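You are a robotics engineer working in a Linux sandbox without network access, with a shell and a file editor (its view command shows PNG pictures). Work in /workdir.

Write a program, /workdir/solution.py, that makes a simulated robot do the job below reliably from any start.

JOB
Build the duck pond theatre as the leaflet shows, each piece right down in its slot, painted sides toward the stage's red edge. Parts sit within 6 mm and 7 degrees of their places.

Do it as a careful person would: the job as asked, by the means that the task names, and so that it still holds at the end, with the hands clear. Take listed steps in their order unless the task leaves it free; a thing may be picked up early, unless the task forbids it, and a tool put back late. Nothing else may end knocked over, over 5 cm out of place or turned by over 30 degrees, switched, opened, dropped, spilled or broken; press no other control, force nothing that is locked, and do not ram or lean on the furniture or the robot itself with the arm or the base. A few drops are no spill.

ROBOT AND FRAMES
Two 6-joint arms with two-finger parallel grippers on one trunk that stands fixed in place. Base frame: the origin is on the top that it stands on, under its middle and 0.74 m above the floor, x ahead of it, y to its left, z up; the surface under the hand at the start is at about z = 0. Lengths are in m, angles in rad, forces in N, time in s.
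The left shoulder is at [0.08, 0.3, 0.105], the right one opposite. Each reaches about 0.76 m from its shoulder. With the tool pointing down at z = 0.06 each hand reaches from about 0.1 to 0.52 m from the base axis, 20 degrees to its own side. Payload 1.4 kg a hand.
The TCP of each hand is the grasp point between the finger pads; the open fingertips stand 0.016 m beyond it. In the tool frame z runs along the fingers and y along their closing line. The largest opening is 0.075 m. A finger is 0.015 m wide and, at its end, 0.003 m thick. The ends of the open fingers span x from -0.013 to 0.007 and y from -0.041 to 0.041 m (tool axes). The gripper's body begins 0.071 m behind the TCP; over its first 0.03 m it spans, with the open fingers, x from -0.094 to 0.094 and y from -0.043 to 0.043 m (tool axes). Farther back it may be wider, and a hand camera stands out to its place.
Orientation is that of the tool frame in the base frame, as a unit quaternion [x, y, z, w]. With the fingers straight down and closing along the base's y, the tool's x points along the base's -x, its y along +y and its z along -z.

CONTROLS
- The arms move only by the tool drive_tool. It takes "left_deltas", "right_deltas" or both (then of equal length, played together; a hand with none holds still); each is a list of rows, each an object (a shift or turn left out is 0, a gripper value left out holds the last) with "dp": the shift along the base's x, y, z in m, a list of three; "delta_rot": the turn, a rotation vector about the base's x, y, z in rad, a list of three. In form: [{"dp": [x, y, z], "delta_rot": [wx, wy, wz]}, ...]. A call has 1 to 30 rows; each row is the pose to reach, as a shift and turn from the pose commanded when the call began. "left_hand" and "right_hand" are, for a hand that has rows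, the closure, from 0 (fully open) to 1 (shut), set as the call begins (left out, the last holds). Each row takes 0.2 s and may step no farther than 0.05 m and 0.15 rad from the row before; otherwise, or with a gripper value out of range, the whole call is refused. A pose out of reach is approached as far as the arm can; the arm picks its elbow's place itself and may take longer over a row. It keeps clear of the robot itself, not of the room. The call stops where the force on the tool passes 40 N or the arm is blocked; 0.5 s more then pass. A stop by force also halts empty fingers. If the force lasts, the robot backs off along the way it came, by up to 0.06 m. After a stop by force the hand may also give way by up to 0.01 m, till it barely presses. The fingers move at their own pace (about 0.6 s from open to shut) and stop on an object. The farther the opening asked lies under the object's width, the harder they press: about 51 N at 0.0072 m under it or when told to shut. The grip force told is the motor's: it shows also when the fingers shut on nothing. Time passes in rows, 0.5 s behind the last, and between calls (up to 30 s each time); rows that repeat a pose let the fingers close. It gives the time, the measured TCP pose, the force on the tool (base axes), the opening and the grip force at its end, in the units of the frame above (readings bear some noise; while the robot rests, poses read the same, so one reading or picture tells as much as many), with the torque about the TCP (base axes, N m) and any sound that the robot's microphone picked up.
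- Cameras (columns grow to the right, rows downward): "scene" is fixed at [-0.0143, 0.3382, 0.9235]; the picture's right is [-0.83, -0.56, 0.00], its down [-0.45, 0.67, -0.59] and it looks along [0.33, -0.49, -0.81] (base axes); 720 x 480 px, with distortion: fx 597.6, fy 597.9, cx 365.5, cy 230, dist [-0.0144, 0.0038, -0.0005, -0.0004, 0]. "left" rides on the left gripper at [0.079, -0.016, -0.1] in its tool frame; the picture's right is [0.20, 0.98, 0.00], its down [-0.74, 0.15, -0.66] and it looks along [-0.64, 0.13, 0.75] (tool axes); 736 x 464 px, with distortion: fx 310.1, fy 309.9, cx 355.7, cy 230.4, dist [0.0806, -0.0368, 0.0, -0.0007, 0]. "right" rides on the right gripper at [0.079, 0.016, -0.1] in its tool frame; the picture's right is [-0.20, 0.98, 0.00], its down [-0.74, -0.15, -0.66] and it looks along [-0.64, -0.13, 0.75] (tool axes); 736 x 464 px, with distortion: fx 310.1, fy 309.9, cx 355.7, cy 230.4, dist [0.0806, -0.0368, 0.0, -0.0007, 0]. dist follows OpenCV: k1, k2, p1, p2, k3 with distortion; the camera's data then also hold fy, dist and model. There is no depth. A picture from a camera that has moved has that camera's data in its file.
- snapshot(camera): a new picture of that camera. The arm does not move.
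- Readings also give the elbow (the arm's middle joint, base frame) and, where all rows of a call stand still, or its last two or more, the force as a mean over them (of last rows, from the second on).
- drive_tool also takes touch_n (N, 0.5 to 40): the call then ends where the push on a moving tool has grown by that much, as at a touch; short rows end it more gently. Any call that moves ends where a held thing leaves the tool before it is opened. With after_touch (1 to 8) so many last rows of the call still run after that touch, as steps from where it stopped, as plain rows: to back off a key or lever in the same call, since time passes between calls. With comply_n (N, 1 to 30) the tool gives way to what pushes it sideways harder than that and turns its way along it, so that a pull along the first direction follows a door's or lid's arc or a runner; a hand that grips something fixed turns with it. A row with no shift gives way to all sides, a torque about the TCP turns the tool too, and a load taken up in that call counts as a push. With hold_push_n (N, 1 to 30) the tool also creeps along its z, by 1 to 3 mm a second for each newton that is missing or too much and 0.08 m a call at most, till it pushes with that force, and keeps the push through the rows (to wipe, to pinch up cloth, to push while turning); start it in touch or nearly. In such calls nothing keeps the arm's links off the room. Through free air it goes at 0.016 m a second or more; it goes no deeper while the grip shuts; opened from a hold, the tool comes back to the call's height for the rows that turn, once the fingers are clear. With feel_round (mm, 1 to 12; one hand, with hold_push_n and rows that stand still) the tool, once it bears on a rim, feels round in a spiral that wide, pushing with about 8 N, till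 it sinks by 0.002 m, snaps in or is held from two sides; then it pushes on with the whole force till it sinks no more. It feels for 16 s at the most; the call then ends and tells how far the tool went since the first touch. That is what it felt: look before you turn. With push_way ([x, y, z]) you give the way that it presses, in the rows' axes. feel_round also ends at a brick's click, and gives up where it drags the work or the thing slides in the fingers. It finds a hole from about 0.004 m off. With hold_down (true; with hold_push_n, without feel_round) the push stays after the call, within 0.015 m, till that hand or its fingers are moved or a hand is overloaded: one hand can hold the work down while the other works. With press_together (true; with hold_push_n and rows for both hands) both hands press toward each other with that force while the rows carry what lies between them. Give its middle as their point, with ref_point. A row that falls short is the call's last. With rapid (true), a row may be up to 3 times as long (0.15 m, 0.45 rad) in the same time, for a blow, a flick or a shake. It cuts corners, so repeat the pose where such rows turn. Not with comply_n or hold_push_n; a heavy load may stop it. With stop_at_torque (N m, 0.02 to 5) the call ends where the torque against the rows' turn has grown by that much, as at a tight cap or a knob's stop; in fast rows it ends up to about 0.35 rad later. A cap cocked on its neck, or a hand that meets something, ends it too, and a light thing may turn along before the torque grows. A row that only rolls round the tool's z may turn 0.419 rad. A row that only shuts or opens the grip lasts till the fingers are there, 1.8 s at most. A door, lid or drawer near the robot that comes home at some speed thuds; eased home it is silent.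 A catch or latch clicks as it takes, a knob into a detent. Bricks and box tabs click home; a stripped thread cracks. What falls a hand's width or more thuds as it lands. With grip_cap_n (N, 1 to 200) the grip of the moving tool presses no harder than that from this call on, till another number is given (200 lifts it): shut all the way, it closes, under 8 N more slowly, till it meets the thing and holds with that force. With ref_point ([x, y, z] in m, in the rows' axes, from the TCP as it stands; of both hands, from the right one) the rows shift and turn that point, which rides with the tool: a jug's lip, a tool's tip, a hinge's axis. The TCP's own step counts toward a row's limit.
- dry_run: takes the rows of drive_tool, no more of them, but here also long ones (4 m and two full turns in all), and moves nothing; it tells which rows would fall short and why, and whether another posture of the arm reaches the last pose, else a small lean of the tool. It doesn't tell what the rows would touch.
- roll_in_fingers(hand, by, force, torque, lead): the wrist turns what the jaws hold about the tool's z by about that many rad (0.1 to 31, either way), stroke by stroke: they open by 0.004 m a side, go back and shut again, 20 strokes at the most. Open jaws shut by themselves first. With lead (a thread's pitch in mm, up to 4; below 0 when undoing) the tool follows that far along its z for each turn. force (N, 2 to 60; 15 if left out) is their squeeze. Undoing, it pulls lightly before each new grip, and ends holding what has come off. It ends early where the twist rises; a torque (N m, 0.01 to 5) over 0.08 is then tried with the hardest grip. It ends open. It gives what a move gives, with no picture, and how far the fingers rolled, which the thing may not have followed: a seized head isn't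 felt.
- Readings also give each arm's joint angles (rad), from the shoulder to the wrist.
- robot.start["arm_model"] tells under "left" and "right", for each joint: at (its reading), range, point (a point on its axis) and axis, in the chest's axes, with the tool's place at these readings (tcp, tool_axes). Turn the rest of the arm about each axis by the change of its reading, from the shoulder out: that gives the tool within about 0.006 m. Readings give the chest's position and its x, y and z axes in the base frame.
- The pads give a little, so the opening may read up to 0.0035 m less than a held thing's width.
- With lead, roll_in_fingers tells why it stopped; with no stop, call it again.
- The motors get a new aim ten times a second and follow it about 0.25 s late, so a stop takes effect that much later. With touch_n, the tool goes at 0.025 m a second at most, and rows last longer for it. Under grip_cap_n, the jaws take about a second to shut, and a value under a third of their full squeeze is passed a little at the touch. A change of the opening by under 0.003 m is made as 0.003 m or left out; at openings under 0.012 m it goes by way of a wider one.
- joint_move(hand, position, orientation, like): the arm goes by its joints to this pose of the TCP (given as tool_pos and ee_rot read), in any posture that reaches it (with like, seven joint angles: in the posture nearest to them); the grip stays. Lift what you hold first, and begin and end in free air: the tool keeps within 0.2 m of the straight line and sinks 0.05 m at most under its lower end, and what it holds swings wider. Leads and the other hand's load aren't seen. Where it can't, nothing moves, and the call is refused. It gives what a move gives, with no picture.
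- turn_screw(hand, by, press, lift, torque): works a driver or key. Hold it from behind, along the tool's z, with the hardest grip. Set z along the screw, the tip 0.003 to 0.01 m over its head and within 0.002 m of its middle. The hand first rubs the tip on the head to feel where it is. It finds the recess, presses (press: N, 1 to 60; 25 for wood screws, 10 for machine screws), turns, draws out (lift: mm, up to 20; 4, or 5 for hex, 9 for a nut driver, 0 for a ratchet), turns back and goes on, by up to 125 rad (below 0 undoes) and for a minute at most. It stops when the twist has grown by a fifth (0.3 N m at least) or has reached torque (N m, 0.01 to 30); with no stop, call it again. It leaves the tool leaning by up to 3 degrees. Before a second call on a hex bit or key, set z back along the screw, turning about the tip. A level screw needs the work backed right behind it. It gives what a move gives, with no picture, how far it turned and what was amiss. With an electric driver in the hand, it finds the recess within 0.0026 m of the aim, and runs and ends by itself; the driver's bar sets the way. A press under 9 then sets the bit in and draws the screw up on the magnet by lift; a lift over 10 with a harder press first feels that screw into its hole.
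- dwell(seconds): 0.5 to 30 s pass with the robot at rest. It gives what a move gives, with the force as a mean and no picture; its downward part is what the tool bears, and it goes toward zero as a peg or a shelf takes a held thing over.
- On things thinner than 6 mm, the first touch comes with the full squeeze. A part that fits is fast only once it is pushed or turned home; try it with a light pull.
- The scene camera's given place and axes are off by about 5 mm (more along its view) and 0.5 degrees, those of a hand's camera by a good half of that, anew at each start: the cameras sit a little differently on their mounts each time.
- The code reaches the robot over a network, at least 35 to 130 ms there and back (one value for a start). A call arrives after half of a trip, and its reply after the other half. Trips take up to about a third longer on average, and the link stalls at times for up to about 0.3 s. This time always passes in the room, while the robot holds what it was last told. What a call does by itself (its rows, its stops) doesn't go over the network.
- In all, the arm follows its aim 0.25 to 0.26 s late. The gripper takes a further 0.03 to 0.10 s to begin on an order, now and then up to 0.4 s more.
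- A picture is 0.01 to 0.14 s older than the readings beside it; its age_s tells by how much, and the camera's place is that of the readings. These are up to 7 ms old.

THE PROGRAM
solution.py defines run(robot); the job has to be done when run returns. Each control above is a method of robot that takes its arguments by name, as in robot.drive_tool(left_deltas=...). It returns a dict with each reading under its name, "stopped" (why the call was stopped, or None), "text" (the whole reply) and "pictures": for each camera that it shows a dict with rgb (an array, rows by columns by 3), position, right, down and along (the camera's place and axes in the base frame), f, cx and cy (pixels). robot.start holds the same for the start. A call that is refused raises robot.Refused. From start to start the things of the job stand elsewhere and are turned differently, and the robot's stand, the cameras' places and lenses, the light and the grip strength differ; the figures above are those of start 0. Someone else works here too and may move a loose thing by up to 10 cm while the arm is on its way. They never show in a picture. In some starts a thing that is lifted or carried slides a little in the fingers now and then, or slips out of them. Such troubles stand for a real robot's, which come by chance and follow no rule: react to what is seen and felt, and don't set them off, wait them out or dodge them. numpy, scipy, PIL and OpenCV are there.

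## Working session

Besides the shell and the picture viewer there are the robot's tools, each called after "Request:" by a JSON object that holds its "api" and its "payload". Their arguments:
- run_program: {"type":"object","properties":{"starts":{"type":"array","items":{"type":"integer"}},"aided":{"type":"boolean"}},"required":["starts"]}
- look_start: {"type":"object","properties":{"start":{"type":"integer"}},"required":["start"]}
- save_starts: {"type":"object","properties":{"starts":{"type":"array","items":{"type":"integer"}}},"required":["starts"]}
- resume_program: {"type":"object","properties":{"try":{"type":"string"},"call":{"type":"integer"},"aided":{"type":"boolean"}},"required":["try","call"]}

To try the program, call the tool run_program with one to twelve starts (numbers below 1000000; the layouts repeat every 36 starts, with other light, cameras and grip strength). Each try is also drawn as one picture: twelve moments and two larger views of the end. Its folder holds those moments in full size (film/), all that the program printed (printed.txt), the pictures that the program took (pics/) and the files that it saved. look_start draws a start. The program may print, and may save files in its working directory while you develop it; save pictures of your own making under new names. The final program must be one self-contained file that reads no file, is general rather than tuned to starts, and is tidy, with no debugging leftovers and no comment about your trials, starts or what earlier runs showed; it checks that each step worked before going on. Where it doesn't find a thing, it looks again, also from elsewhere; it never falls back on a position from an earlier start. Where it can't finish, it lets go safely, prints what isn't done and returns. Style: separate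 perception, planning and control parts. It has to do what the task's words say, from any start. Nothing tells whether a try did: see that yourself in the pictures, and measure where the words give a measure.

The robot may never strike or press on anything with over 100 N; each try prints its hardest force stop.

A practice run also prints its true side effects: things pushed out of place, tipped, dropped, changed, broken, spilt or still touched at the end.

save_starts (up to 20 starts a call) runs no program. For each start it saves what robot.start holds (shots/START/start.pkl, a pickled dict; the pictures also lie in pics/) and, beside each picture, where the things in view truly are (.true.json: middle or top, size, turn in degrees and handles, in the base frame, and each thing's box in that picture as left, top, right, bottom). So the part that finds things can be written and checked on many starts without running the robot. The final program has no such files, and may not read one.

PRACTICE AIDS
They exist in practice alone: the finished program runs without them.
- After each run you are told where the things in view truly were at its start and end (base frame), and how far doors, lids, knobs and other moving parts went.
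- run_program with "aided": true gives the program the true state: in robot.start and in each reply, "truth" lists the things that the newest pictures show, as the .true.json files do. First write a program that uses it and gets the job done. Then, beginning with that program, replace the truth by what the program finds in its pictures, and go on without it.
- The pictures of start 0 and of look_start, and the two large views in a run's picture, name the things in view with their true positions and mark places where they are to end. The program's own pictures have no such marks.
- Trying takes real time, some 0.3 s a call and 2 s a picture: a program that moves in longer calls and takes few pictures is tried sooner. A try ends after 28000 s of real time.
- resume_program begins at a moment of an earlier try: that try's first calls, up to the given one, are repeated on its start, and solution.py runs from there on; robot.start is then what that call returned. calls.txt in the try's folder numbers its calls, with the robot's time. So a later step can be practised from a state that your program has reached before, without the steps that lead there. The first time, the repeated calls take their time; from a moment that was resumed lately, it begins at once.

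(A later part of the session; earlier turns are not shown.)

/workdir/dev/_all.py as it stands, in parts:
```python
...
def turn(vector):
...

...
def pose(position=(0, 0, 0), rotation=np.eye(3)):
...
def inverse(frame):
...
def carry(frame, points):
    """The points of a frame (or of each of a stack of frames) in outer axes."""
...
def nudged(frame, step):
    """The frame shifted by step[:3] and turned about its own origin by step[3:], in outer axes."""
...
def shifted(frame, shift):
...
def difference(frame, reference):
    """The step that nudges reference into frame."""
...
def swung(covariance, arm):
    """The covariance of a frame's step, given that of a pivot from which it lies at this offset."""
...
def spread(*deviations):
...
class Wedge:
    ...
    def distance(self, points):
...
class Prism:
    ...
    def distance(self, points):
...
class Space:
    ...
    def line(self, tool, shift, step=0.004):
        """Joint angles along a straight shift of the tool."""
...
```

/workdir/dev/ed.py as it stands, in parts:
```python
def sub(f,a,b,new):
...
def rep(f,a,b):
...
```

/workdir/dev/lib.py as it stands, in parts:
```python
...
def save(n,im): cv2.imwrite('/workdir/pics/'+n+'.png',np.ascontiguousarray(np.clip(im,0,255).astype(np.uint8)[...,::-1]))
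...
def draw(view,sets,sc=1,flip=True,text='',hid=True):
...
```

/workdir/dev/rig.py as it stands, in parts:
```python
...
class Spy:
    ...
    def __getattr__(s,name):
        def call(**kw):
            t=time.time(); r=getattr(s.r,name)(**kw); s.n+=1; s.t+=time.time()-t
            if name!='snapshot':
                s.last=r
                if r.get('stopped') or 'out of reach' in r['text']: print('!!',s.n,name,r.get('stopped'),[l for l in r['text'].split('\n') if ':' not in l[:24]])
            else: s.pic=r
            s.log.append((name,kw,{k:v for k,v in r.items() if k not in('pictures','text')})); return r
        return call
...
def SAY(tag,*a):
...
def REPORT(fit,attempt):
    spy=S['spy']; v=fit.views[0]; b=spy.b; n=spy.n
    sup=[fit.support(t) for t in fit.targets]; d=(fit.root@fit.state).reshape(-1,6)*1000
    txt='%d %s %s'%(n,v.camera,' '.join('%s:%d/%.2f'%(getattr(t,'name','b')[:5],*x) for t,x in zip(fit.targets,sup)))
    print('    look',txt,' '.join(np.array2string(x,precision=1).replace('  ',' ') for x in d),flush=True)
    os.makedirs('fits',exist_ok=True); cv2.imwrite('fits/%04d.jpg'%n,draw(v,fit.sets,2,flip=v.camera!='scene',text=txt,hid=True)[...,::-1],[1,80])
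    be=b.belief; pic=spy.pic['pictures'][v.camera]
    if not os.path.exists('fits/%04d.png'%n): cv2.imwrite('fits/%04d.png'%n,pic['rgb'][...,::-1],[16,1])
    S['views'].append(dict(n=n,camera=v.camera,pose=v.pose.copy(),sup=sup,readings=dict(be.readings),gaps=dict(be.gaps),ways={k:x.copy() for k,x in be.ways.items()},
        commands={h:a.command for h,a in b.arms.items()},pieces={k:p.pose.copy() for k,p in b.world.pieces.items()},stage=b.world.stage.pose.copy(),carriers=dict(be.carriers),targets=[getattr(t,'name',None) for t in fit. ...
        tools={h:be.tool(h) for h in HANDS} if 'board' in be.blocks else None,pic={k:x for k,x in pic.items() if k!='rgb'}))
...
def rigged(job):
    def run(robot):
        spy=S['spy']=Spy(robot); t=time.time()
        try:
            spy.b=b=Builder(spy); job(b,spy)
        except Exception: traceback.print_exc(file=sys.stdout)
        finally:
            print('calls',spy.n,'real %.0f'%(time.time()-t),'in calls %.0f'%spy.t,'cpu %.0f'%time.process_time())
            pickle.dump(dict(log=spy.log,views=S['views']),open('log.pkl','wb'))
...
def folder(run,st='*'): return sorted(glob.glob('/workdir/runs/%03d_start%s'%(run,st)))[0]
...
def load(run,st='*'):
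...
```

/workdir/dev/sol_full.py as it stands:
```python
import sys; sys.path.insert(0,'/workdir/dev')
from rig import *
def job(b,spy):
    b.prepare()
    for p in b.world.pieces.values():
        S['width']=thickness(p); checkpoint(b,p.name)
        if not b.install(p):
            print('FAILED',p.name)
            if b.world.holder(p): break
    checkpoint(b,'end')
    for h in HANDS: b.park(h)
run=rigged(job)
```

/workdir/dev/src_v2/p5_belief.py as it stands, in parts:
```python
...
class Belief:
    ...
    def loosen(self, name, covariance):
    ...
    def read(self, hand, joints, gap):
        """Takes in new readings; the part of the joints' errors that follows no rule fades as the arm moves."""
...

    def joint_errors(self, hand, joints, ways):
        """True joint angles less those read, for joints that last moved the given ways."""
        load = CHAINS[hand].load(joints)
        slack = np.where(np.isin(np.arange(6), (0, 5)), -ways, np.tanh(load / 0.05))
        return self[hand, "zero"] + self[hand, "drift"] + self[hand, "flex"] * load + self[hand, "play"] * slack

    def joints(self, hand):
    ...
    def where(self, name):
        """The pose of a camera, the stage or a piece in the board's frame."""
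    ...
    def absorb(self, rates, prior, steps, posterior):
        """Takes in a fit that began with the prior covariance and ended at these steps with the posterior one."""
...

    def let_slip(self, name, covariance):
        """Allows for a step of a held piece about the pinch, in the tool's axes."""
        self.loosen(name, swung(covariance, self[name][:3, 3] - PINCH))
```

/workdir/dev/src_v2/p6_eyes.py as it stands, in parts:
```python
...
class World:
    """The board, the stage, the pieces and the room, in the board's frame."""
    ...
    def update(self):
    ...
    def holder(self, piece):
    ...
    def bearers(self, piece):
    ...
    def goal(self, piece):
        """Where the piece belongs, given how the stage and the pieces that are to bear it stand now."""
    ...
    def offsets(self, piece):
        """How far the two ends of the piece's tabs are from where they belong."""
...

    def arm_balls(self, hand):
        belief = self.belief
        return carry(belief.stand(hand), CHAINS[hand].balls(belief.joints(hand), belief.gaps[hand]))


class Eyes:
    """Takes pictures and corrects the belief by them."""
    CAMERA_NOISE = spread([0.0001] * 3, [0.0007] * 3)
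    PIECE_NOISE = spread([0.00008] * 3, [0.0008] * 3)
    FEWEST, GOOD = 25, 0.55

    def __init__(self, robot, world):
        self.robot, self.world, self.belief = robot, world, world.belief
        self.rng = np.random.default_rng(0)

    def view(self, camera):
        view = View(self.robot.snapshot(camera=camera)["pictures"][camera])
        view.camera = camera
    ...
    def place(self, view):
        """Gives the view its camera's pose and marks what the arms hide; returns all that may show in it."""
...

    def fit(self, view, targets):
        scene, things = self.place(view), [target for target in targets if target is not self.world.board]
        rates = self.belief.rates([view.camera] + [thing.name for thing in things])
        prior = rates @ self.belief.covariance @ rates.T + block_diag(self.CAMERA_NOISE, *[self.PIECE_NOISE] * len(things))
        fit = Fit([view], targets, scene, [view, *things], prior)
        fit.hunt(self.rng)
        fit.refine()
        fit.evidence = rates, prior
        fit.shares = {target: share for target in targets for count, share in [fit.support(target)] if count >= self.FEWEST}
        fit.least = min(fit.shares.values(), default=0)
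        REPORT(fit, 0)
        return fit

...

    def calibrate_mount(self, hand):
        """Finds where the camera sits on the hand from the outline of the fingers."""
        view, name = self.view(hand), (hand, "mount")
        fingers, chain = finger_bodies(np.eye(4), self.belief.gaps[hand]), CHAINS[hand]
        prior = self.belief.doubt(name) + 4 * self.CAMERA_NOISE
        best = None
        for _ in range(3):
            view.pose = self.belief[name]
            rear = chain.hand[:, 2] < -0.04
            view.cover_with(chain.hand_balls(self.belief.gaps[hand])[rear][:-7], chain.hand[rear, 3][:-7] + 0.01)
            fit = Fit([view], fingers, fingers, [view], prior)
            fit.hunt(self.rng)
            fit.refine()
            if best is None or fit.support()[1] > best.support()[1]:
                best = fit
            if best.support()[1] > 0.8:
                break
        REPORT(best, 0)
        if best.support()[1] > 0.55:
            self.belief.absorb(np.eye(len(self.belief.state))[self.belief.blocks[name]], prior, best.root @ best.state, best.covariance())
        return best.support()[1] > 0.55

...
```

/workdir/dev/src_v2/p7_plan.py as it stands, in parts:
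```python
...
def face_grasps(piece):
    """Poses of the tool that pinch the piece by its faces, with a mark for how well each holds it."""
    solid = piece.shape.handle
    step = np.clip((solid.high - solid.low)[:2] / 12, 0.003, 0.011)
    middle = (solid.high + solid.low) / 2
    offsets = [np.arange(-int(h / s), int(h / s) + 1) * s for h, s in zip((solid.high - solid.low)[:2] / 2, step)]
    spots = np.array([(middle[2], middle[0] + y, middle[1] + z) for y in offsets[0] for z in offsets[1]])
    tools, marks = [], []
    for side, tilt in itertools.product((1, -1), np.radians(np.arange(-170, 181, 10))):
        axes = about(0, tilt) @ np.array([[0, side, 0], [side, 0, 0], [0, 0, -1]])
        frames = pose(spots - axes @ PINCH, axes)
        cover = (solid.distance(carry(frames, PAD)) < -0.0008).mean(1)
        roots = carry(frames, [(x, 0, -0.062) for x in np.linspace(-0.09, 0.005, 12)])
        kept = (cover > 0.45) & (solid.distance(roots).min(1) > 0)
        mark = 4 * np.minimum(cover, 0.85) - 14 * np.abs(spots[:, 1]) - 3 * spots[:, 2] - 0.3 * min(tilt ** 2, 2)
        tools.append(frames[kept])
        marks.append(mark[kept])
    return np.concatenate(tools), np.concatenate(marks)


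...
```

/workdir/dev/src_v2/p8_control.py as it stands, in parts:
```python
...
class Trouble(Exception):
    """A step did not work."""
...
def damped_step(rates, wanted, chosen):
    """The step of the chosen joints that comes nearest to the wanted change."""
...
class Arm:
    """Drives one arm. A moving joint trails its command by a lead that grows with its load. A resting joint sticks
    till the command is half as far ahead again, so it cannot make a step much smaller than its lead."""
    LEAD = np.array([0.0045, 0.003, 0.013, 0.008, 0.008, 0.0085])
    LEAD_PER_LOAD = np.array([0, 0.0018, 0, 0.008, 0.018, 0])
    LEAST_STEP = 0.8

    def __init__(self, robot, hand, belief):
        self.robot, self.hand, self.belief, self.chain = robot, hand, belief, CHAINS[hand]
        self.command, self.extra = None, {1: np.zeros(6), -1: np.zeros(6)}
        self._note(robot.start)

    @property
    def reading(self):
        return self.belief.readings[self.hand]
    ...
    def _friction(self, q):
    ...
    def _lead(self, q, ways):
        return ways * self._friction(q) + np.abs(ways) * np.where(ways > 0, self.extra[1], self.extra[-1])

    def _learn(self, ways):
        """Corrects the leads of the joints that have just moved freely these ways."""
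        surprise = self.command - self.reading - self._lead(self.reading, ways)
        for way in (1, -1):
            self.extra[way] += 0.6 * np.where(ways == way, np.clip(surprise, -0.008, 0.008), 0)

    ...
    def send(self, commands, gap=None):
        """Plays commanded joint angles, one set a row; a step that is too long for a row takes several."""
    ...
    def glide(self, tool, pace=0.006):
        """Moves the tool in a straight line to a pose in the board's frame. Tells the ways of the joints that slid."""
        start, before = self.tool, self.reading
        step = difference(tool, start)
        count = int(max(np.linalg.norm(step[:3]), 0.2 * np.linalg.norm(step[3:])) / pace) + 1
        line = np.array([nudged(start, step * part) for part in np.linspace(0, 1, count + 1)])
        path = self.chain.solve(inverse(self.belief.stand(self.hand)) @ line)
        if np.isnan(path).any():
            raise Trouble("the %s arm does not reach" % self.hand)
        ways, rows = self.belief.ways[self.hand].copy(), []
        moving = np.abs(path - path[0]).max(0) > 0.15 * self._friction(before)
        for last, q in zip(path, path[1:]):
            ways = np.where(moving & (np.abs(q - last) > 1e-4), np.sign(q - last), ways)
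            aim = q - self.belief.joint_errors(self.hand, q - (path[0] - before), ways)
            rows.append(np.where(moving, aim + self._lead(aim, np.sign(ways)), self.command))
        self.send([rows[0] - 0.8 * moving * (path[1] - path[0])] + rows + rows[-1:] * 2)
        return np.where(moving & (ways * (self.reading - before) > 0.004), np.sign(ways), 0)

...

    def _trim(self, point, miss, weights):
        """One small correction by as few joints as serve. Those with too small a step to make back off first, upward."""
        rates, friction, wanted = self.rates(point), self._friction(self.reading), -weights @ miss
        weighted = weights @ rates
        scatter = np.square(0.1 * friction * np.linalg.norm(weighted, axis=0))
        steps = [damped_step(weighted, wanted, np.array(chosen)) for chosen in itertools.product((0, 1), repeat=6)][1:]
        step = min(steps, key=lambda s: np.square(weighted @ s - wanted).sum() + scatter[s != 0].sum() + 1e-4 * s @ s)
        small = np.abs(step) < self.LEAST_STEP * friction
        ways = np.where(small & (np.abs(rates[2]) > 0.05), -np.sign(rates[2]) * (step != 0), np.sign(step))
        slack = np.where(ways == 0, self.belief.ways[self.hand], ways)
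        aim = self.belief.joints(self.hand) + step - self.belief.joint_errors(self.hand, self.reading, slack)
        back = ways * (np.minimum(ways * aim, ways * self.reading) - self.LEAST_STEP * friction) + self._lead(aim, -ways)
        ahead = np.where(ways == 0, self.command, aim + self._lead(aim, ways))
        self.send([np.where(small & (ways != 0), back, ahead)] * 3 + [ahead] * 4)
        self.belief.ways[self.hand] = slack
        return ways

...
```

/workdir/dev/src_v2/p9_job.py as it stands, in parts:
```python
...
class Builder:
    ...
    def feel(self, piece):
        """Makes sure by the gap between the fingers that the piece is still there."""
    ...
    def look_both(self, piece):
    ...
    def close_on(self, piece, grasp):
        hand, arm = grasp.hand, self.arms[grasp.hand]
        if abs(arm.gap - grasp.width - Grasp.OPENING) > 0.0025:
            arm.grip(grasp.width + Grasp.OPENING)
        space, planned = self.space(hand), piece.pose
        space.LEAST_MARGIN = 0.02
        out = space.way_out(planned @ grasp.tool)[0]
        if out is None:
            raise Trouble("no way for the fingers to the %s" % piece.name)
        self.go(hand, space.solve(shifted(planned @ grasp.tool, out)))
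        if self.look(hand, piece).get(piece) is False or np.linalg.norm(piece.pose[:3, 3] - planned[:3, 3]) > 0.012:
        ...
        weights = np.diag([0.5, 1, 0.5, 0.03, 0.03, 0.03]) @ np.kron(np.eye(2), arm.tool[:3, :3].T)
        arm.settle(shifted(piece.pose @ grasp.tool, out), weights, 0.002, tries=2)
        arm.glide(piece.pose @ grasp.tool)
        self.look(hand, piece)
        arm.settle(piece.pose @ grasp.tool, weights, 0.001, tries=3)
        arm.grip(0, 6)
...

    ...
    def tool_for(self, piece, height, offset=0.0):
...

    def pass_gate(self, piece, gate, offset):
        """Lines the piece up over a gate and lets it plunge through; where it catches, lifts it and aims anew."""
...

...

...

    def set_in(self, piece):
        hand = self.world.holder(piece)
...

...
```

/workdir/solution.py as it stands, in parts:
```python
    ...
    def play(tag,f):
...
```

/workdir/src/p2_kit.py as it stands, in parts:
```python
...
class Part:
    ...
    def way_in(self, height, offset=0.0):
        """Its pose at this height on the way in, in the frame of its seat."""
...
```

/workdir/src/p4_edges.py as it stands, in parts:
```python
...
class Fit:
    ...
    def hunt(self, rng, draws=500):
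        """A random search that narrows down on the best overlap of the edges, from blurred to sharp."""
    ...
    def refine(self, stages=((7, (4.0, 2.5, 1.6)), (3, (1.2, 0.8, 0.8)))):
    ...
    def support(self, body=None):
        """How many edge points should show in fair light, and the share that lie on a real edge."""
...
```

```bash
cd /workdir; cat > dev/t27.py <<'E'
import sys; sys.path.insert(0,'/workdir/dev')
from rig import *
for kind in ('step','pulse'):
    W=np.full((1020,1700,3),255,np.uint8)
    for a,st in enumerate((9,1,8)):
        R=pickle.load(open(folder(14,st)+'/exp.pkl','rb'))
        for j in range(6):
            ox,oy=j*283+141,a*340+170; cv2.line(W,(ox-140,oy),(ox+140,oy),(0,0,0)); cv2.line(W,(ox,oy-165),(ox,oy+165),(0,0,0))
            for k in (-3,-2,-1,1,2,3): cv2.line(W,(ox-140,oy-k*45),(ox+140,oy-k*45),(220,220,220)); cv2.line(W,(ox+k*33,oy-160),(ox+k*33,oy+160),(220,220,220))
            for tag,rec in R:
                if tag[0]==kind and tag[1]==j:
                    for h,c in (('left',(255,0,0)),('right',(0,0,255))):
                        r=rec[h]; cv2.circle(W,(int(ox+33*tag[2]),int(oy-45*(r['q1']-r['q0'])[j]/r['fr'][j])),3,c,-1)
            cv2.putText(W,'%d j%d %.1f'%(st,j,1000*R[0][1]['left']['fr'][j]),(ox-135,oy-150),0,.5,(0,0,0))
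    save('a' if kind=='step' else 'b',W)
for st in (9,1,8):
    R=pickle.load(open(folder(14,st)+'/exp.pkl','rb'))
    for h in HANDS:
        print(st,h,'cross',np.sqrt(np.mean([np.square((r[h]['q1']-r[h]['q0'])*(np.arange(6)!=t[1])) for t,r in R if t[0]=='step'],0))*1000)
        for key in sorted({t for t,_ in R if t[0]=='dither'}):
            L=np.array([r[h]['Q'][-1]-r[h]['q1'] for t,r in R if t==key])*1000; print('   ',key[1:],'mean',L.mean(0).round(1),'sd',L.std(0).round(1))
E
python dev/t27.py
```

```text
9 left cross [0.9409 0.3042 0.615  0.522  0.7403 0.7447]
    (1, np.float64(4.0)) mean [-0.2 -0.1  0.3 -2.  -0.9  0.5] sd [1.  0.4 0.6 0.9 1.7 1. ]
    (1, np.float64(6.0)) mean [ 0.5 -2.6  2.  -2.6 -0.2  0.1] sd [1.7 2.8 3.8 3.1 2.1 1.6]
    (2, np.float64(4.0)) mean [-0.3 -0.1  0.6 -4.3 -0.2  0.6] sd [0.9 0.3 0.5 1.1 0.9 0.9]
    (2, np.float64(6.0)) mean [ 0.6 -4.1  0.4 -2.   0.1  1. ] sd [0.8 2.6 3.  2.7 0.8 1.4]
9 right cross [0.9062 0.3311 0.6387 0.5504 0.5435 0.5788]
    (1, np.float64(4.0)) mean [ 0.2 -0.1  0.3 -1.5 -1.7  0.1] sd [1.4 0.7 0.7 3.9 2.3 1.6]
    (1, np.float64(6.0)) mean [ 1.  -1.  -2.4 -1.7  0.3  1.4] sd [1.4 2.2 3.7 4.  2.6 1.6]
    (2, np.float64(4.0)) mean [ 0.1 -0.   0.4 -2.7 -0.9  0. ] sd [1.3 0.3 0.6 2.2 1.2 2.2]
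    (2, np.float64(6.0)) mean [-0.3 -2.9  0.4 -2.6 -1.6  1. ] sd [1.6 2.5 2.4 1.6 1.5 2.1]
1 left cross [1.0068 0.4422 0.3829 0.4808 0.693  0.5629]
    (1, np.float64(4.0)) mean [ 0.2  0.1  0.  -1.5 -1.7 -0.7] sd [1.6 0.4 0.3 2.4 2.  1.5]
    (1, np.float64(6.0)) mean [ 1.1  0.6 -4.  -0.8  0.4 -0.3] sd [0.5 3.9 2.3 2.7 1.3 1.6]
    (2, np.float64(4.0)) mean [-0.6 -0.   0.1 -3.6  0.1  0.5] sd [0.9 0.3 0.2 1.7 1.4 1.7]
    (2, np.float64(6.0)) mean [ 0.4  0.2 -4.5 -0.2  0.4  0.6] sd [0.4 1.6 2.2 1.5 1.6 1.7]
1 right cross [0.8974 0.3476 0.5271 0.443  0.5367 0.5118]
    (1, np.float64(4.0)) mean [ 0.1  0.1  0.  -1.3 -1.3 -1.1] sd [2.2 0.5 0.7 2.7 1.3 1.8]
    (1, np.float64(6.0)) mean [ 1.1 -0.8 -1.2 -1.7 -0.3  1.3] sd [1.3 3.3 3.3 2.5 1.2 1.8]
    (2, np.float64(4.0)) mean [-0.2 -0.   0.2 -2.3 -1.2  0.1] sd [1.2 0.7 0.7 1.2 2.  1.6]
    (2, np.float64(6.0)) mean [-0.5 -2.8 -0.5 -2.3 -0.5  0.2] sd [1.2 1.4 2.1 2.  0.9 1.3]
8 left cross [0.9648 0.3685 0.6898 0.4757 0.7914 0.6627]
    (1, np.float64(4.0)) mean [ 0.2  0.1 -0.1 -0.4 -1.2 -0.6] sd [1.5 0.5 0.4 2.6 1.7 2. ]
    (1, np.float64(6.0)) mean [ 0.5 -0.2 -4.8 -0.5 -1.1  0.9] sd [1.1 3.5 2.9 2.8 1.4 2.1]
    (2, np.float64(4.0)) mean [-0.7  0.  -0.  -1.4 -0.9 -0.1] sd [1.2 0.2 0.2 1.8 0.9 1.8]
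    (2, np.float64(6.0)) mean [-0.  -1.8 -2.2 -0.4 -0.4  0.9] sd [0.9 2.  2.  1.5 0.9 1. ]
8 right cross [1.0331 0.3252 0.2833 0.3521 0.7131 0.5505]
    (1, np.float64(4.0)) mean [-0.2 -0.1  0.3 -1.4 -1.6 -0.5] sd [1.  0.8 0.5 2.8 1.8 1.6]
    (1, np.float64(6.0)) mean [ 0.7 -1.4 -1.  -2.  -0.2  0.5] sd [0.9 2.7 3.1 3.4 2.  2.1]
    (2, np.float64(4.0)) mean [-0.8 -0.   0.4 -3.2 -1.2 -0.3] sd [1.  0.4 0.3 1.2 1.4 1.3]
    (2, np.float64(6.0)) mean [-0.8 -3.   0.1 -2.1 -0.7 -0.2] sd [1.2 1.5 2.2 1.8 1.2 0.9]
```

View /workdir/pics/a.png

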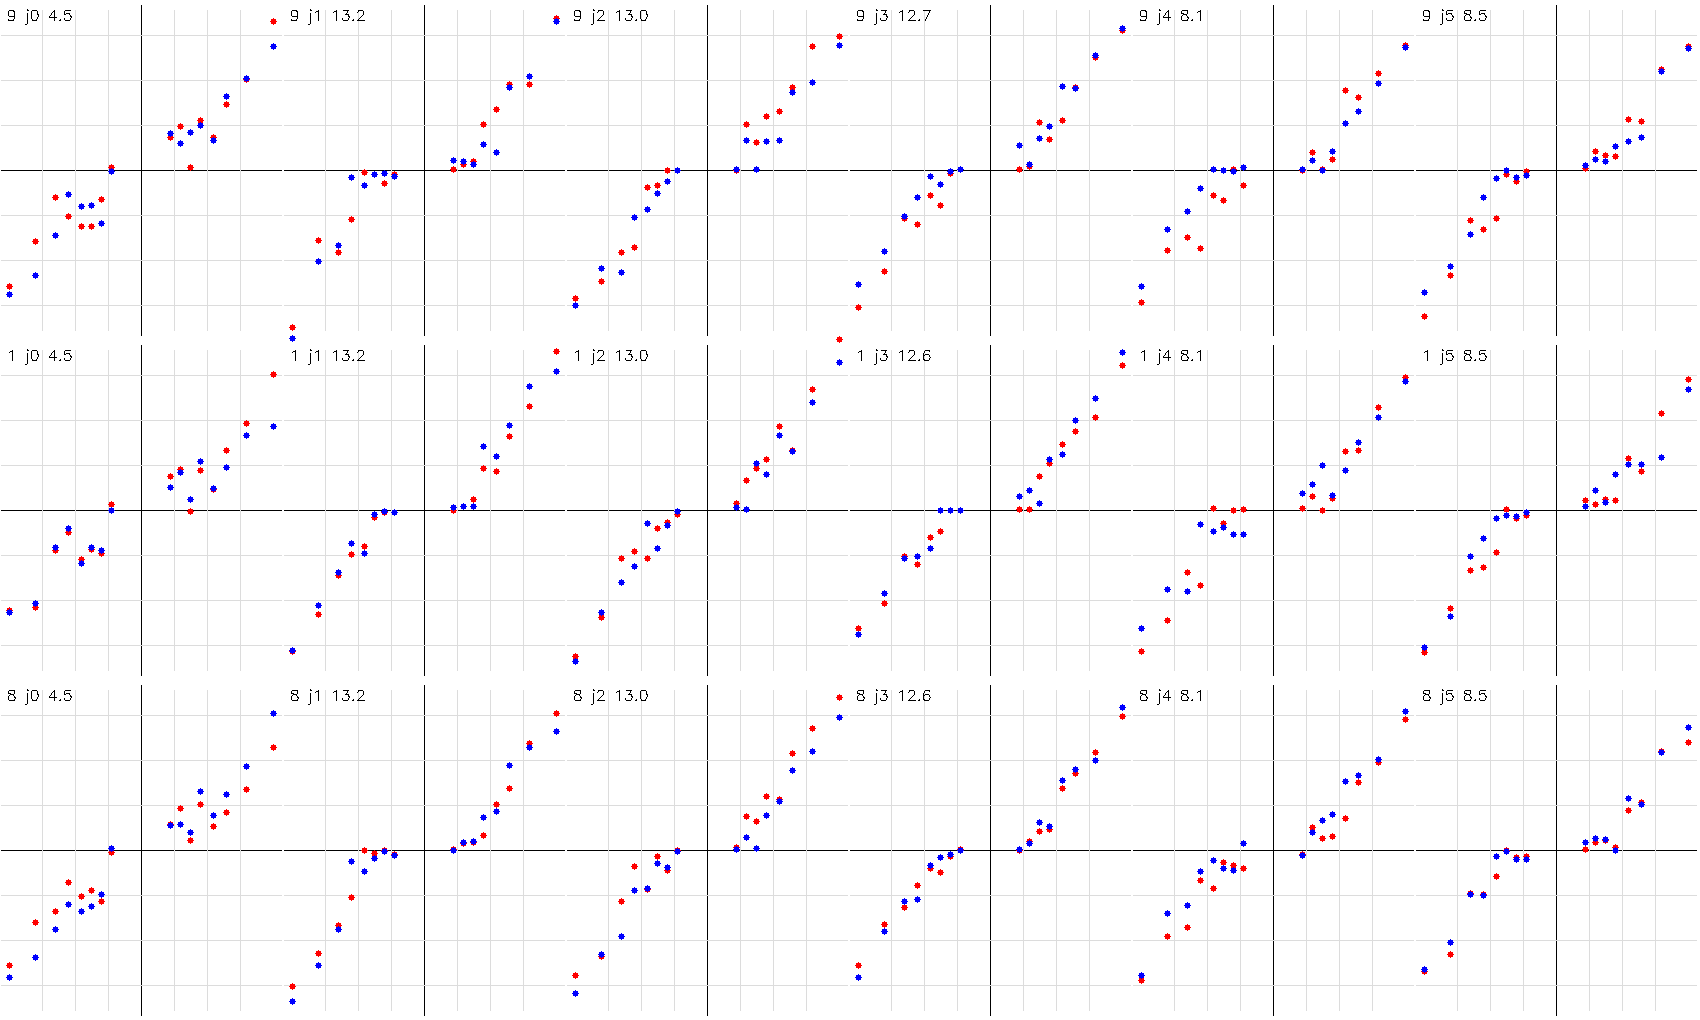

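View /workdir/pics/b.png

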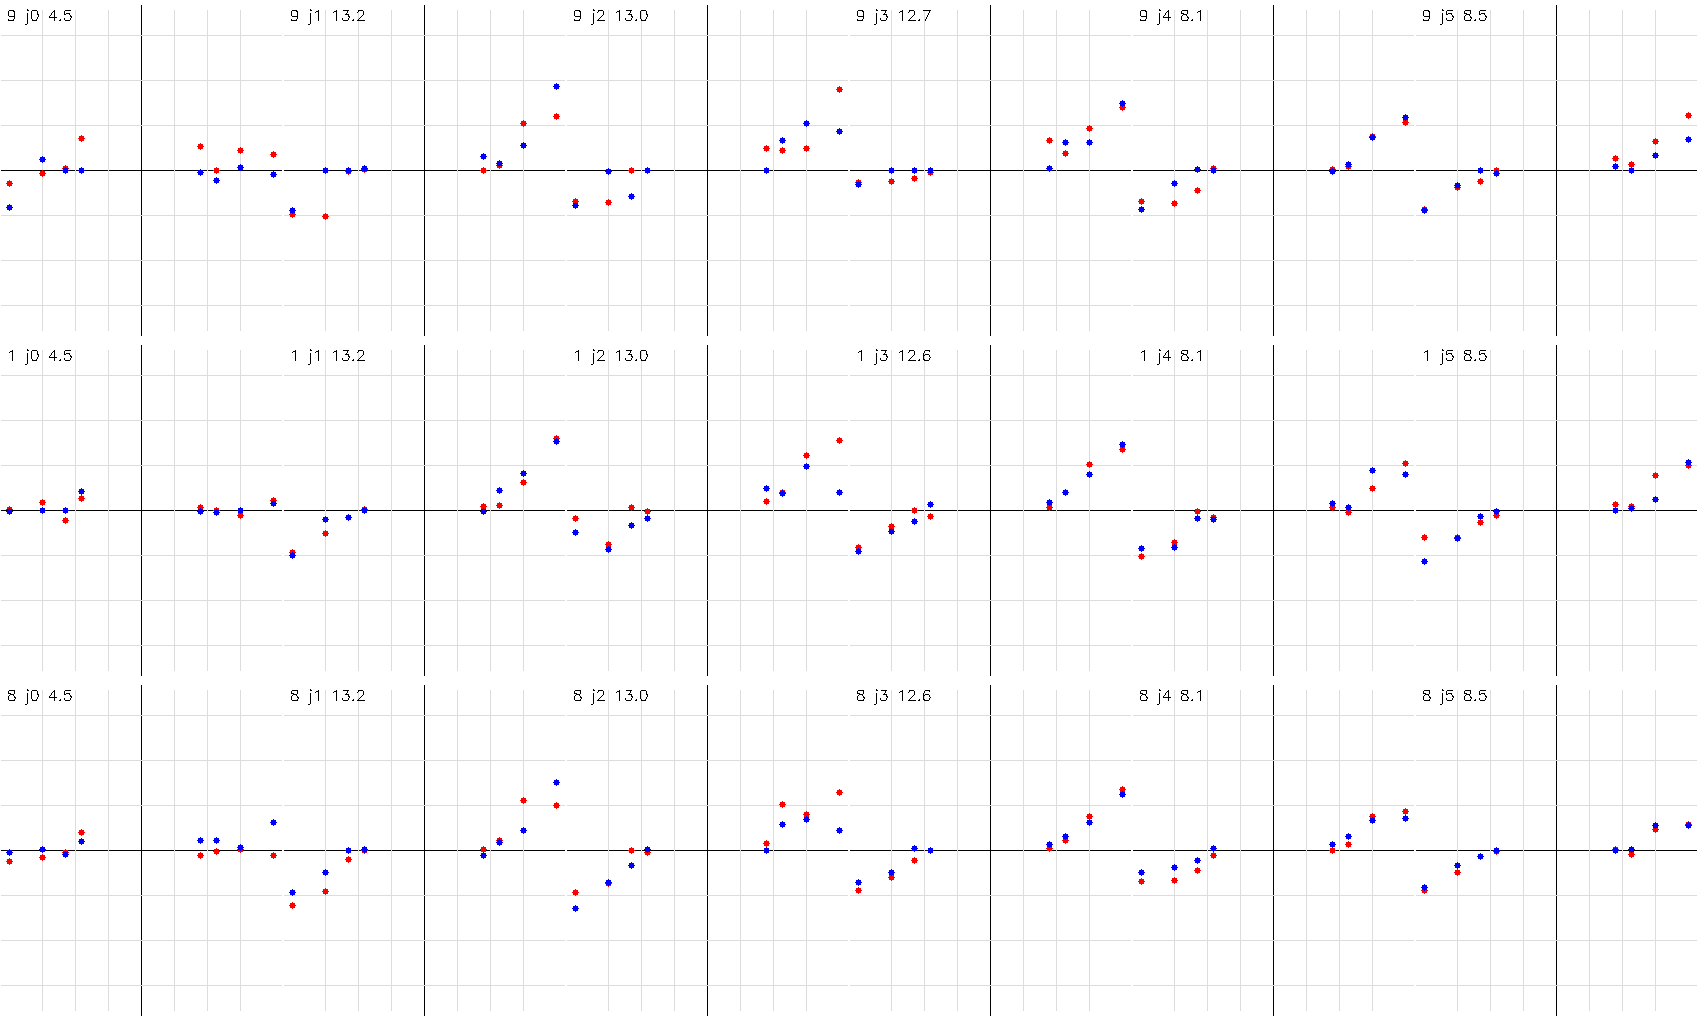

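```bash
cd /workdir; cat > dev/e2.py <<'E'
from ed import *
rep('p7_plan.py','''        roots = carry(frames, [(x, 0, -0.062) for x in np.linspace(-0.09, 0.005, 12)])
        kept = (cover > 0.45) & (solid.distance(roots).min(1) > 0)''','''        roots = carry(frames, [(x, 0, -0.055) for x in np.linspace(-0.09, 0.005, 12)])
        kept = (cover > 0.45) & (piece.shape.distance(roots).min(1) > 0)''')
rep('p8_control.py','''till the command is half as far ahead again, so it cannot make a step much smaller than its lead."""''','''till the command is half as far ahead again, so small steps are made by swings that fade out round the aim."""''')
rep('p8_control.py','''    LEAST_STEP = 0.8
''','''    BIAS = np.array([0, -0.002, -0.002, -0.0023, -0.0007, 0])
    SWINGS = np.repeat([1.9, -1.7, 1.5, -1.3, 1.1, -0.9], 2)
    SHOULDER = np.eye(6)[1]
''')
rep('p8_control.py','''        return ways * self._friction(q) + np.abs(ways) * np.where(ways > 0, self.extra[1], self.extra[-1])''',
'''        return self.BIAS + ways * self._friction(q) + np.abs(ways) * np.where(ways > 0, self.extra[1], self.extra[-1])''')
rep('p8_control.py','self.extra[way] += 0.6 * np.where(ways == way, np.clip(surprise, -0.008, 0.008), 0)','self.extra[way] += 0.4 * np.where(ways == way, np.clip(surprise, -0.006, 0.006), 0)')
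rep('p8_control.py','self._lead(aim, np.sign(ways)), self.command))','self._lead(aim, np.sign(ways)), before + self.BIAS))')
sub('p8_control.py','    def _trim(self',None,'''    def trim(self, aim, weights, point=np.eye(4)):
        """One correction of a frame that rides with the tool: a glide if it is far from the aim, else a small step
        by as few joints as serve."""
        miss = difference(self.tool @ point, aim)
        if np.linalg.norm(weights @ miss) > 0.006:
            self._learn(self.glide(aim @ inverse(point)))
            SAY("settle", difference(self.tool @ point, aim), "glide")
            return
        rates, friction, wanted = self.rates(point), self._friction(self.reading), -weights @ miss
        weighted = weights @ rates
        scatter = np.square(0.16 * friction * np.linalg.norm(weighted, axis=0)) + (0.005 * friction) ** 2
        steps = [damped_step(weighted, wanted, np.array(chosen)) for chosen in itertools.product((0, 1), repeat=6)][1:]
        step = min(steps, key=lambda s: np.square(weighted @ s - wanted).sum() + scatter[s != 0].sum() + 3e-4 * s @ s)
        swing = (step != 0) * friction * np.where(np.abs(rates[2]) > 0.1, np.sign(rates[2]), np.sign(step))
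        ways = np.where(step == 0, self.belief.ways[self.hand], 0)
        middle = self.belief.joints(self.hand) + step - self.belief.joint_errors(self.hand, self.reading, ways) + self.BIAS
        self.send(middle + np.r_[self.SWINGS, 0][:, None] * swing)
        self.belief.shake(self.hand, ways, step != 0)
        SAY("settle", difference(self.tool @ point, aim), "%.2f>%.2f" % (np.linalg.norm(wanted) / MM, np.linalg.norm(weights @ difference(self.tool @ point, aim)) / MM), step / MM)

    def settle(self, aim, weights, tolerance, tries):
        for _ in range(tries):
            if np.linalg.norm(weights @ difference(self.tool, aim)) > tolerance:
                self.trim(aim, weights)

    def plunge(self, angle):
        """Lowers the tool by the shoulder alone, so that it keeps to one arc however the joint slips."""
        rest, lead = self.reading + self.BIAS, self._friction(self.reading)
        self.send(rest + self.SHOULDER * (lead + angle * np.array([0, 0.4, 0.7, 1, 1])[:, None]))
''')
rep('p5_belief.py','''    def joint_errors(self''','''    def shake(self, hand, ways, shaken):
        """Joints that have swung to and fro are anywhere in their play."""
        self.ways[hand] = ways
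        self.loosen((hand, "drift"), spread(0.0008 * shaken))

    def joint_errors(self''')
rep('p5_belief.py','''    def let_slip(self, name, covariance):
        """Allows for a step of a held piece about the pinch, in the tool's axes."""
        self.loosen(name, swung(covariance, self[name][:3, 3] - PINCH))''','''    def slip(self, name, covariance):
        """The covariance of a held piece's step, given that about the pinch in the tool's axes."""
        return swung(covariance, self[name][:3, 3] - PINCH)

    def let_slip(self, name, covariance):
        self.loosen(name, self.slip(name, covariance))''')
rep('p6_eyes.py','''    def arm_balls(self, hand):''','''    def jolt(self, thing):
        """The covariance of the jump that a thing makes when it slides in the fingers or is knocked."""
        if self.holder(thing):
            return self.belief.slip(thing.name, spread(0.005, 0, 0.005, 0, 0.07, 0))
        if thing is self.stage or (thing.part.rests_on and self.belief.carriers[thing.name] is None):
            return spread(0.005, 0.005, 0, 0, 0, 0.04)
        return spread(0.0005, 0.001, 0.004, 0.04, 0.03, 0.01)

    def arm_balls(self, hand):''')
sub('p6_eyes.py','    def fit(self, view, targets):','    def calibrate_mount','''    def fit(self, view, targets, jolted=None, size=1):
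        """Fits the targets to a view, perhaps allowing that one of them has jumped."""
        scene, things = self.place(view), [target for target in targets if target is not self.world.board]
        rates, covariance = self.belief.rates([view.camera] + [thing.name for thing in things]), self.belief.covariance.copy()
        if jolted:
            block = self.belief.blocks[jolted.name]
            covariance[block, block] += size ** 2 * self.world.jolt(jolted)
        prior = rates @ covariance @ rates.T + block_diag(self.CAMERA_NOISE, *[self.PIECE_NOISE] * len(things))
        fit = Fit([view], targets, scene, [view, *things], prior)
        fit.hunt(self.rng)
        fit.refine()
        fit.evidence, supports = (covariance, rates, prior), {target: fit.support(target) for target in targets}
        fit.shares = {target: share for target, (count, share) in supports.items() if count >= self.FEWEST}
        fit.merit = sum((count * share + 6) / (count + 12) for count, share in supports.values()) - 0.05 * bool(jolted)
        fit.least = min(fit.shares.values(), default=0)
        fit.jolted = jolted
        REPORT(fit, 0)
        return fit

    def best_fit(self, view, targets):
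        best = self.fit(view, targets)
        for target in sorted(best.shares, key=best.shares.get):
            for size in (1, 2.5):
                if best.shares.get(target, 1) < (0.9 if size == 1 and target is not self.world.stage else 0.68):
                    rival = self.fit(view, targets, target if isinstance(target, Thing) else None, size)
                    best = max(best, rival, key=lambda fit: fit.merit)
        if best.jolted:
            SAY("jolted", best.jolted.name)
        return best

    def take_in(self, fit):
        self.belief.covariance = fit.evidence[0]
        self.belief.absorb(*fit.evidence[1:], fit.root @ fit.state, fit.covariance())
        self.world.update()

    def look(self, camera, *pieces):
        """Corrects the belief by a new picture. Tells of each thing that should show in it whether it was there."""
        view, targets, sight = self.view(camera), [self.world.board, self.world.stage, *pieces], {}
        while targets:
            best = self.best_fit(view, targets)
            if not best.shares:
                break
            if best.least >= self.GOOD:
                self.take_in(best)
                sight.update(dict.fromkeys(best.shares, True))
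                break
            worst = min(best.shares, key=best.shares.get)
            sight[worst] = False
            targets = [target for target in targets if target is not worst]
        self.world.update()
        return sight

''')
rep('p6_eyes.py','FEWEST, GOOD = 25, 0.55','FEWEST, GOOD = 20, 0.55')
sub('p9_job.py','    def pass_gate(self','    def set_in(self','''    def line_up(self, piece, gate, offset, feeler):
        """Sets the piece's tip on the arc that leads through the gate. Tells how far the shoulder has to turn."""
        arm, part, tip = self.arms[self.world.holder(piece)], piece.part, pose((0, 0, -gate))
        for trims in range(9):
            point = self.belief[piece.name] @ tip
            rate = arm.rates(point)[:, 1]
            way = rate / -rate[2]
            entry = shifted(self.world.goal(piece) @ part.way_in(gate - 0.001, offset) @ tip, (*feeler, 0))
            aim = nudged(entry, -0.006 * way)
            miss = difference(arm.tool @ point, aim)
            weights = np.diag([1, 0.8, 0.25 if miss[2] < 0 else 0.1, max(0.02, 0.3 * part.span), 0.015, max(0.015, part.span)])
            weights[:, 2] += weights @ (way * (1, 1, 0, 1, 1, 1))
            if np.linalg.norm(weights @ miss) < 0.0006 + 0.00005 * trims or trims == 8:
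                SAY("lined", miss, trims, way * MM ** 0)
                return max(miss[2] + 0.011, 0.005) / -rate[2]
            arm.trim(aim, weights, point)
            self.look(arm.hand, piece, *self.world.bearers(piece))

    def pass_gate(self, piece, gate, offset):
        """Lines the piece up over a gate and lets it plunge through; where it catches, lifts it and aims anew."""
        arm = self.arms[self.world.holder(piece)]

        def height():
            return self.world.offsets(piece)[:, 2].max()

        for attempt, feeler in enumerate(self.FEELERS):
            arm.settle(self.tool_for(piece, gate + 0.006, offset), self.ROUGHLY, 0.004, 1)
            self.feel(piece)
            self.belief.let_slip(piece.name, spread(0.001, 0.0001, 0.001, 0.002, 0.01, 0.002))
            for bearer in self.world.bearers(piece):
                self.belief.loosen(bearer.name, 0.3 * World.IN_SLOT)
            if not self.look_both(piece):
                raise Trouble("the %s has moved in the fingers" % piece.name)
            arm.plunge(self.line_up(piece, gate, offset, feeler))
            SAY("plunged", self.world.offsets(piece).ravel(), attempt)
            if height() > gate - 0.0035:
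                arm.glide(self.tool_for(piece, gate - 0.007, offset), 0.003)
                SAY("pushed", self.world.offsets(piece).ravel())
            self.belief.loosen("stage", World.BRUSHED)
            if height() < gate - 0.0035:
                return
        raise Trouble("the %s does not go in" % piece.name)

''')
rep('p9_job.py','weights, 0.002, tries=2)','weights, 0.002, 2)')
rep('p9_job.py','weights, 0.001, tries=3)','weights, 0.0012, 3)')
E
cd dev; python e2.py; cd ..; cp dev/sol_full.py solution.py; cat > /tmp/p.py <<'E'
s=open('/workdir/dev/rig.py').read()
s=s.replace("""    print('    look',txt,""","""    if getattr(fit,'jolted',None): txt+=' J:'+fit.jolted.name[:5]
    print('    look',txt,""")
s=s.replace("""    os.makedirs('fits',exist_ok=True); cv2.imwrite('fits/%04d.jpg'%n,draw(v,fit.sets,2,flip=v.camera!='scene',text=txt,hid=True)[...,::-1],[1,80])
""","""    os.makedirs('fits',exist_ok=True)
    if not os.path.exists('fits/%04d.jpg'%n): cv2.imwrite('fits/%04d.jpg'%n,draw(v,fit.sets,2,flip=v.camera!='scene',text=txt,hid=True)[...,::-1],[1,75])
""")
s=s.replace("""    if not os.path.exists('fits/%04d.png'%n): cv2.imwrite('fits/%04d.png'%n,pic['rgb'][...,::-1],[16,1])
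""","")
s=s.replace("S['views'].append(dict(n=n,","S['views'].append(dict(n=n,merit=getattr(fit,'merit',0),")
s=s.replace("""            else: s.pic=r
""","""            else:
                s.pic=r; os.makedirs('fits',exist_ok=True); cv2.imwrite('fits/%04d.png'%s.n,r['pictures'][kw['camera']]['rgb'][...,::-1],[16,1])
""")
s=s.replace("'cpu %.0f'%time.process_time())","'cpu %.0f'%time.process_time(),'MB',__import__('resource').getrusage(0).ru_maxrss//1024)")
open('/workdir/dev/rig.py','w').write(s)
E
python /tmp/p.py; time python dev/fake.py 0 2>&1 | tail -22; df -h /workdir; du -sh runs; du -sh runs/013_start9/*
```

```text
  [418] settle [  0.8   0.1   1.4   3.3 -10.5  -6.4] 1.16>1.15 [-0.8  3.9  0.   4.6  0.   0. ]
  [419] settle [ 0.8  0.3  1.4  4.  -8.5 -6.3] 1.15>1.16 [0.  3.9 0.  4.4 0.  0. ]
  [420] settle [ 0.8  0.1  1.4  4.7 -6.3 -7. ] 1.16>1.15 [-0.8  3.9  0.   4.6  0.   0. ]
  [420] lined [ 0.8  0.1  1.4  4.7 -6.3 -7. ] 8 [ 0.2  0.  -1.  -0.   3.5  0. ]
  [421] plunged [2.7 0.2 7.2 2.6 0.2 7.1] 0
  [422] settle [ 0.6  0.3  1.2  4.9 -4.7  0.8] 5.68>0.98 [  0.  -24.8   0.   13.6   0.  -10.3]
  [423] settle [  0.8   0.1   1.5   5.4 -11.   -0.2] 1.87>1.14 [-1.1  6.3  0.   7.7  0.   0. ]
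  [424] settle [ 0.8  0.2  1.4  6.1 -8.6 -0.2] 1.13>1.14 [0.  4.2 0.  4.5 0.  0. ]
  [425] settle [ 0.8  0.4  1.4  6.8 -6.5 -0.1] 1.14>1.16 [0.  4.  0.  4.5 0.  0. ]
  [426] settle [ 0.8  0.1  1.4  7.5 -4.1 -1.2] 1.16>1.13 [-1.1  3.9  0.   4.8  0.   0. ]
  [427] settle [ 0.8  0.2  1.4  8.2 -2.  -1.1] 1.13>1.15 [0.  3.9 0.  4.5 0.  0. ]
  [428] settle [ 0.8  0.1  1.6 -2.9 -2.5 -3. ] 1.15>1.15 [ 6.3  0.   0.   0.  12.7  9.1]
  [429] settle [ 0.8  0.3  1.4 -2.4  0.2 -2.9] 1.16>1.15 [0.  4.5 0.  4.6 0.  0. ]
  [430] settle [ 0.8  0.1  1.4 -1.7  2.6 -3.7] 1.14>1.14 [-0.8  4.   0.   4.7  0.   0. ]
  [430] lined [ 0.8  0.1  1.4 -1.7  2.6 -3.7] 8 [ 0.2  0.  -1.  -0.   3.5 -0. ]
  [431] plunged [ 3.2  0.3 -0.6  3.1  0.3 -0.6] 0
  [432] sunk [-3.1 -0.7  2.8 -3.1 -0.7  2.9] True
Trying again: the sun is not down in its seat
FAILED sun
== [432] end t=0 cpu=40
calls 436 real 41 in calls 0 cpu 41 MB 342
rows 5480
Filesystem      Size  Used Avail Use% Mounted on
/dev/vda        252G  2.7G   79G   4% /
1023M	runs
20K	runs/013_start9/calls.txt
3.2M	runs/013_start9/film
1.4M	runs/013_start9/film.png
170M	runs/013_start9/fits
3.7M	runs/013_start9/log.pkl
132M	runs/013_start9/pics
124K	runs/013_start9/printed.txt
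4.0K	runs/013_start9/solution.py
4.1M	runs/013_start9/state
real	0m41.523s
user	0m37.859s
sys	0m3.555s
```

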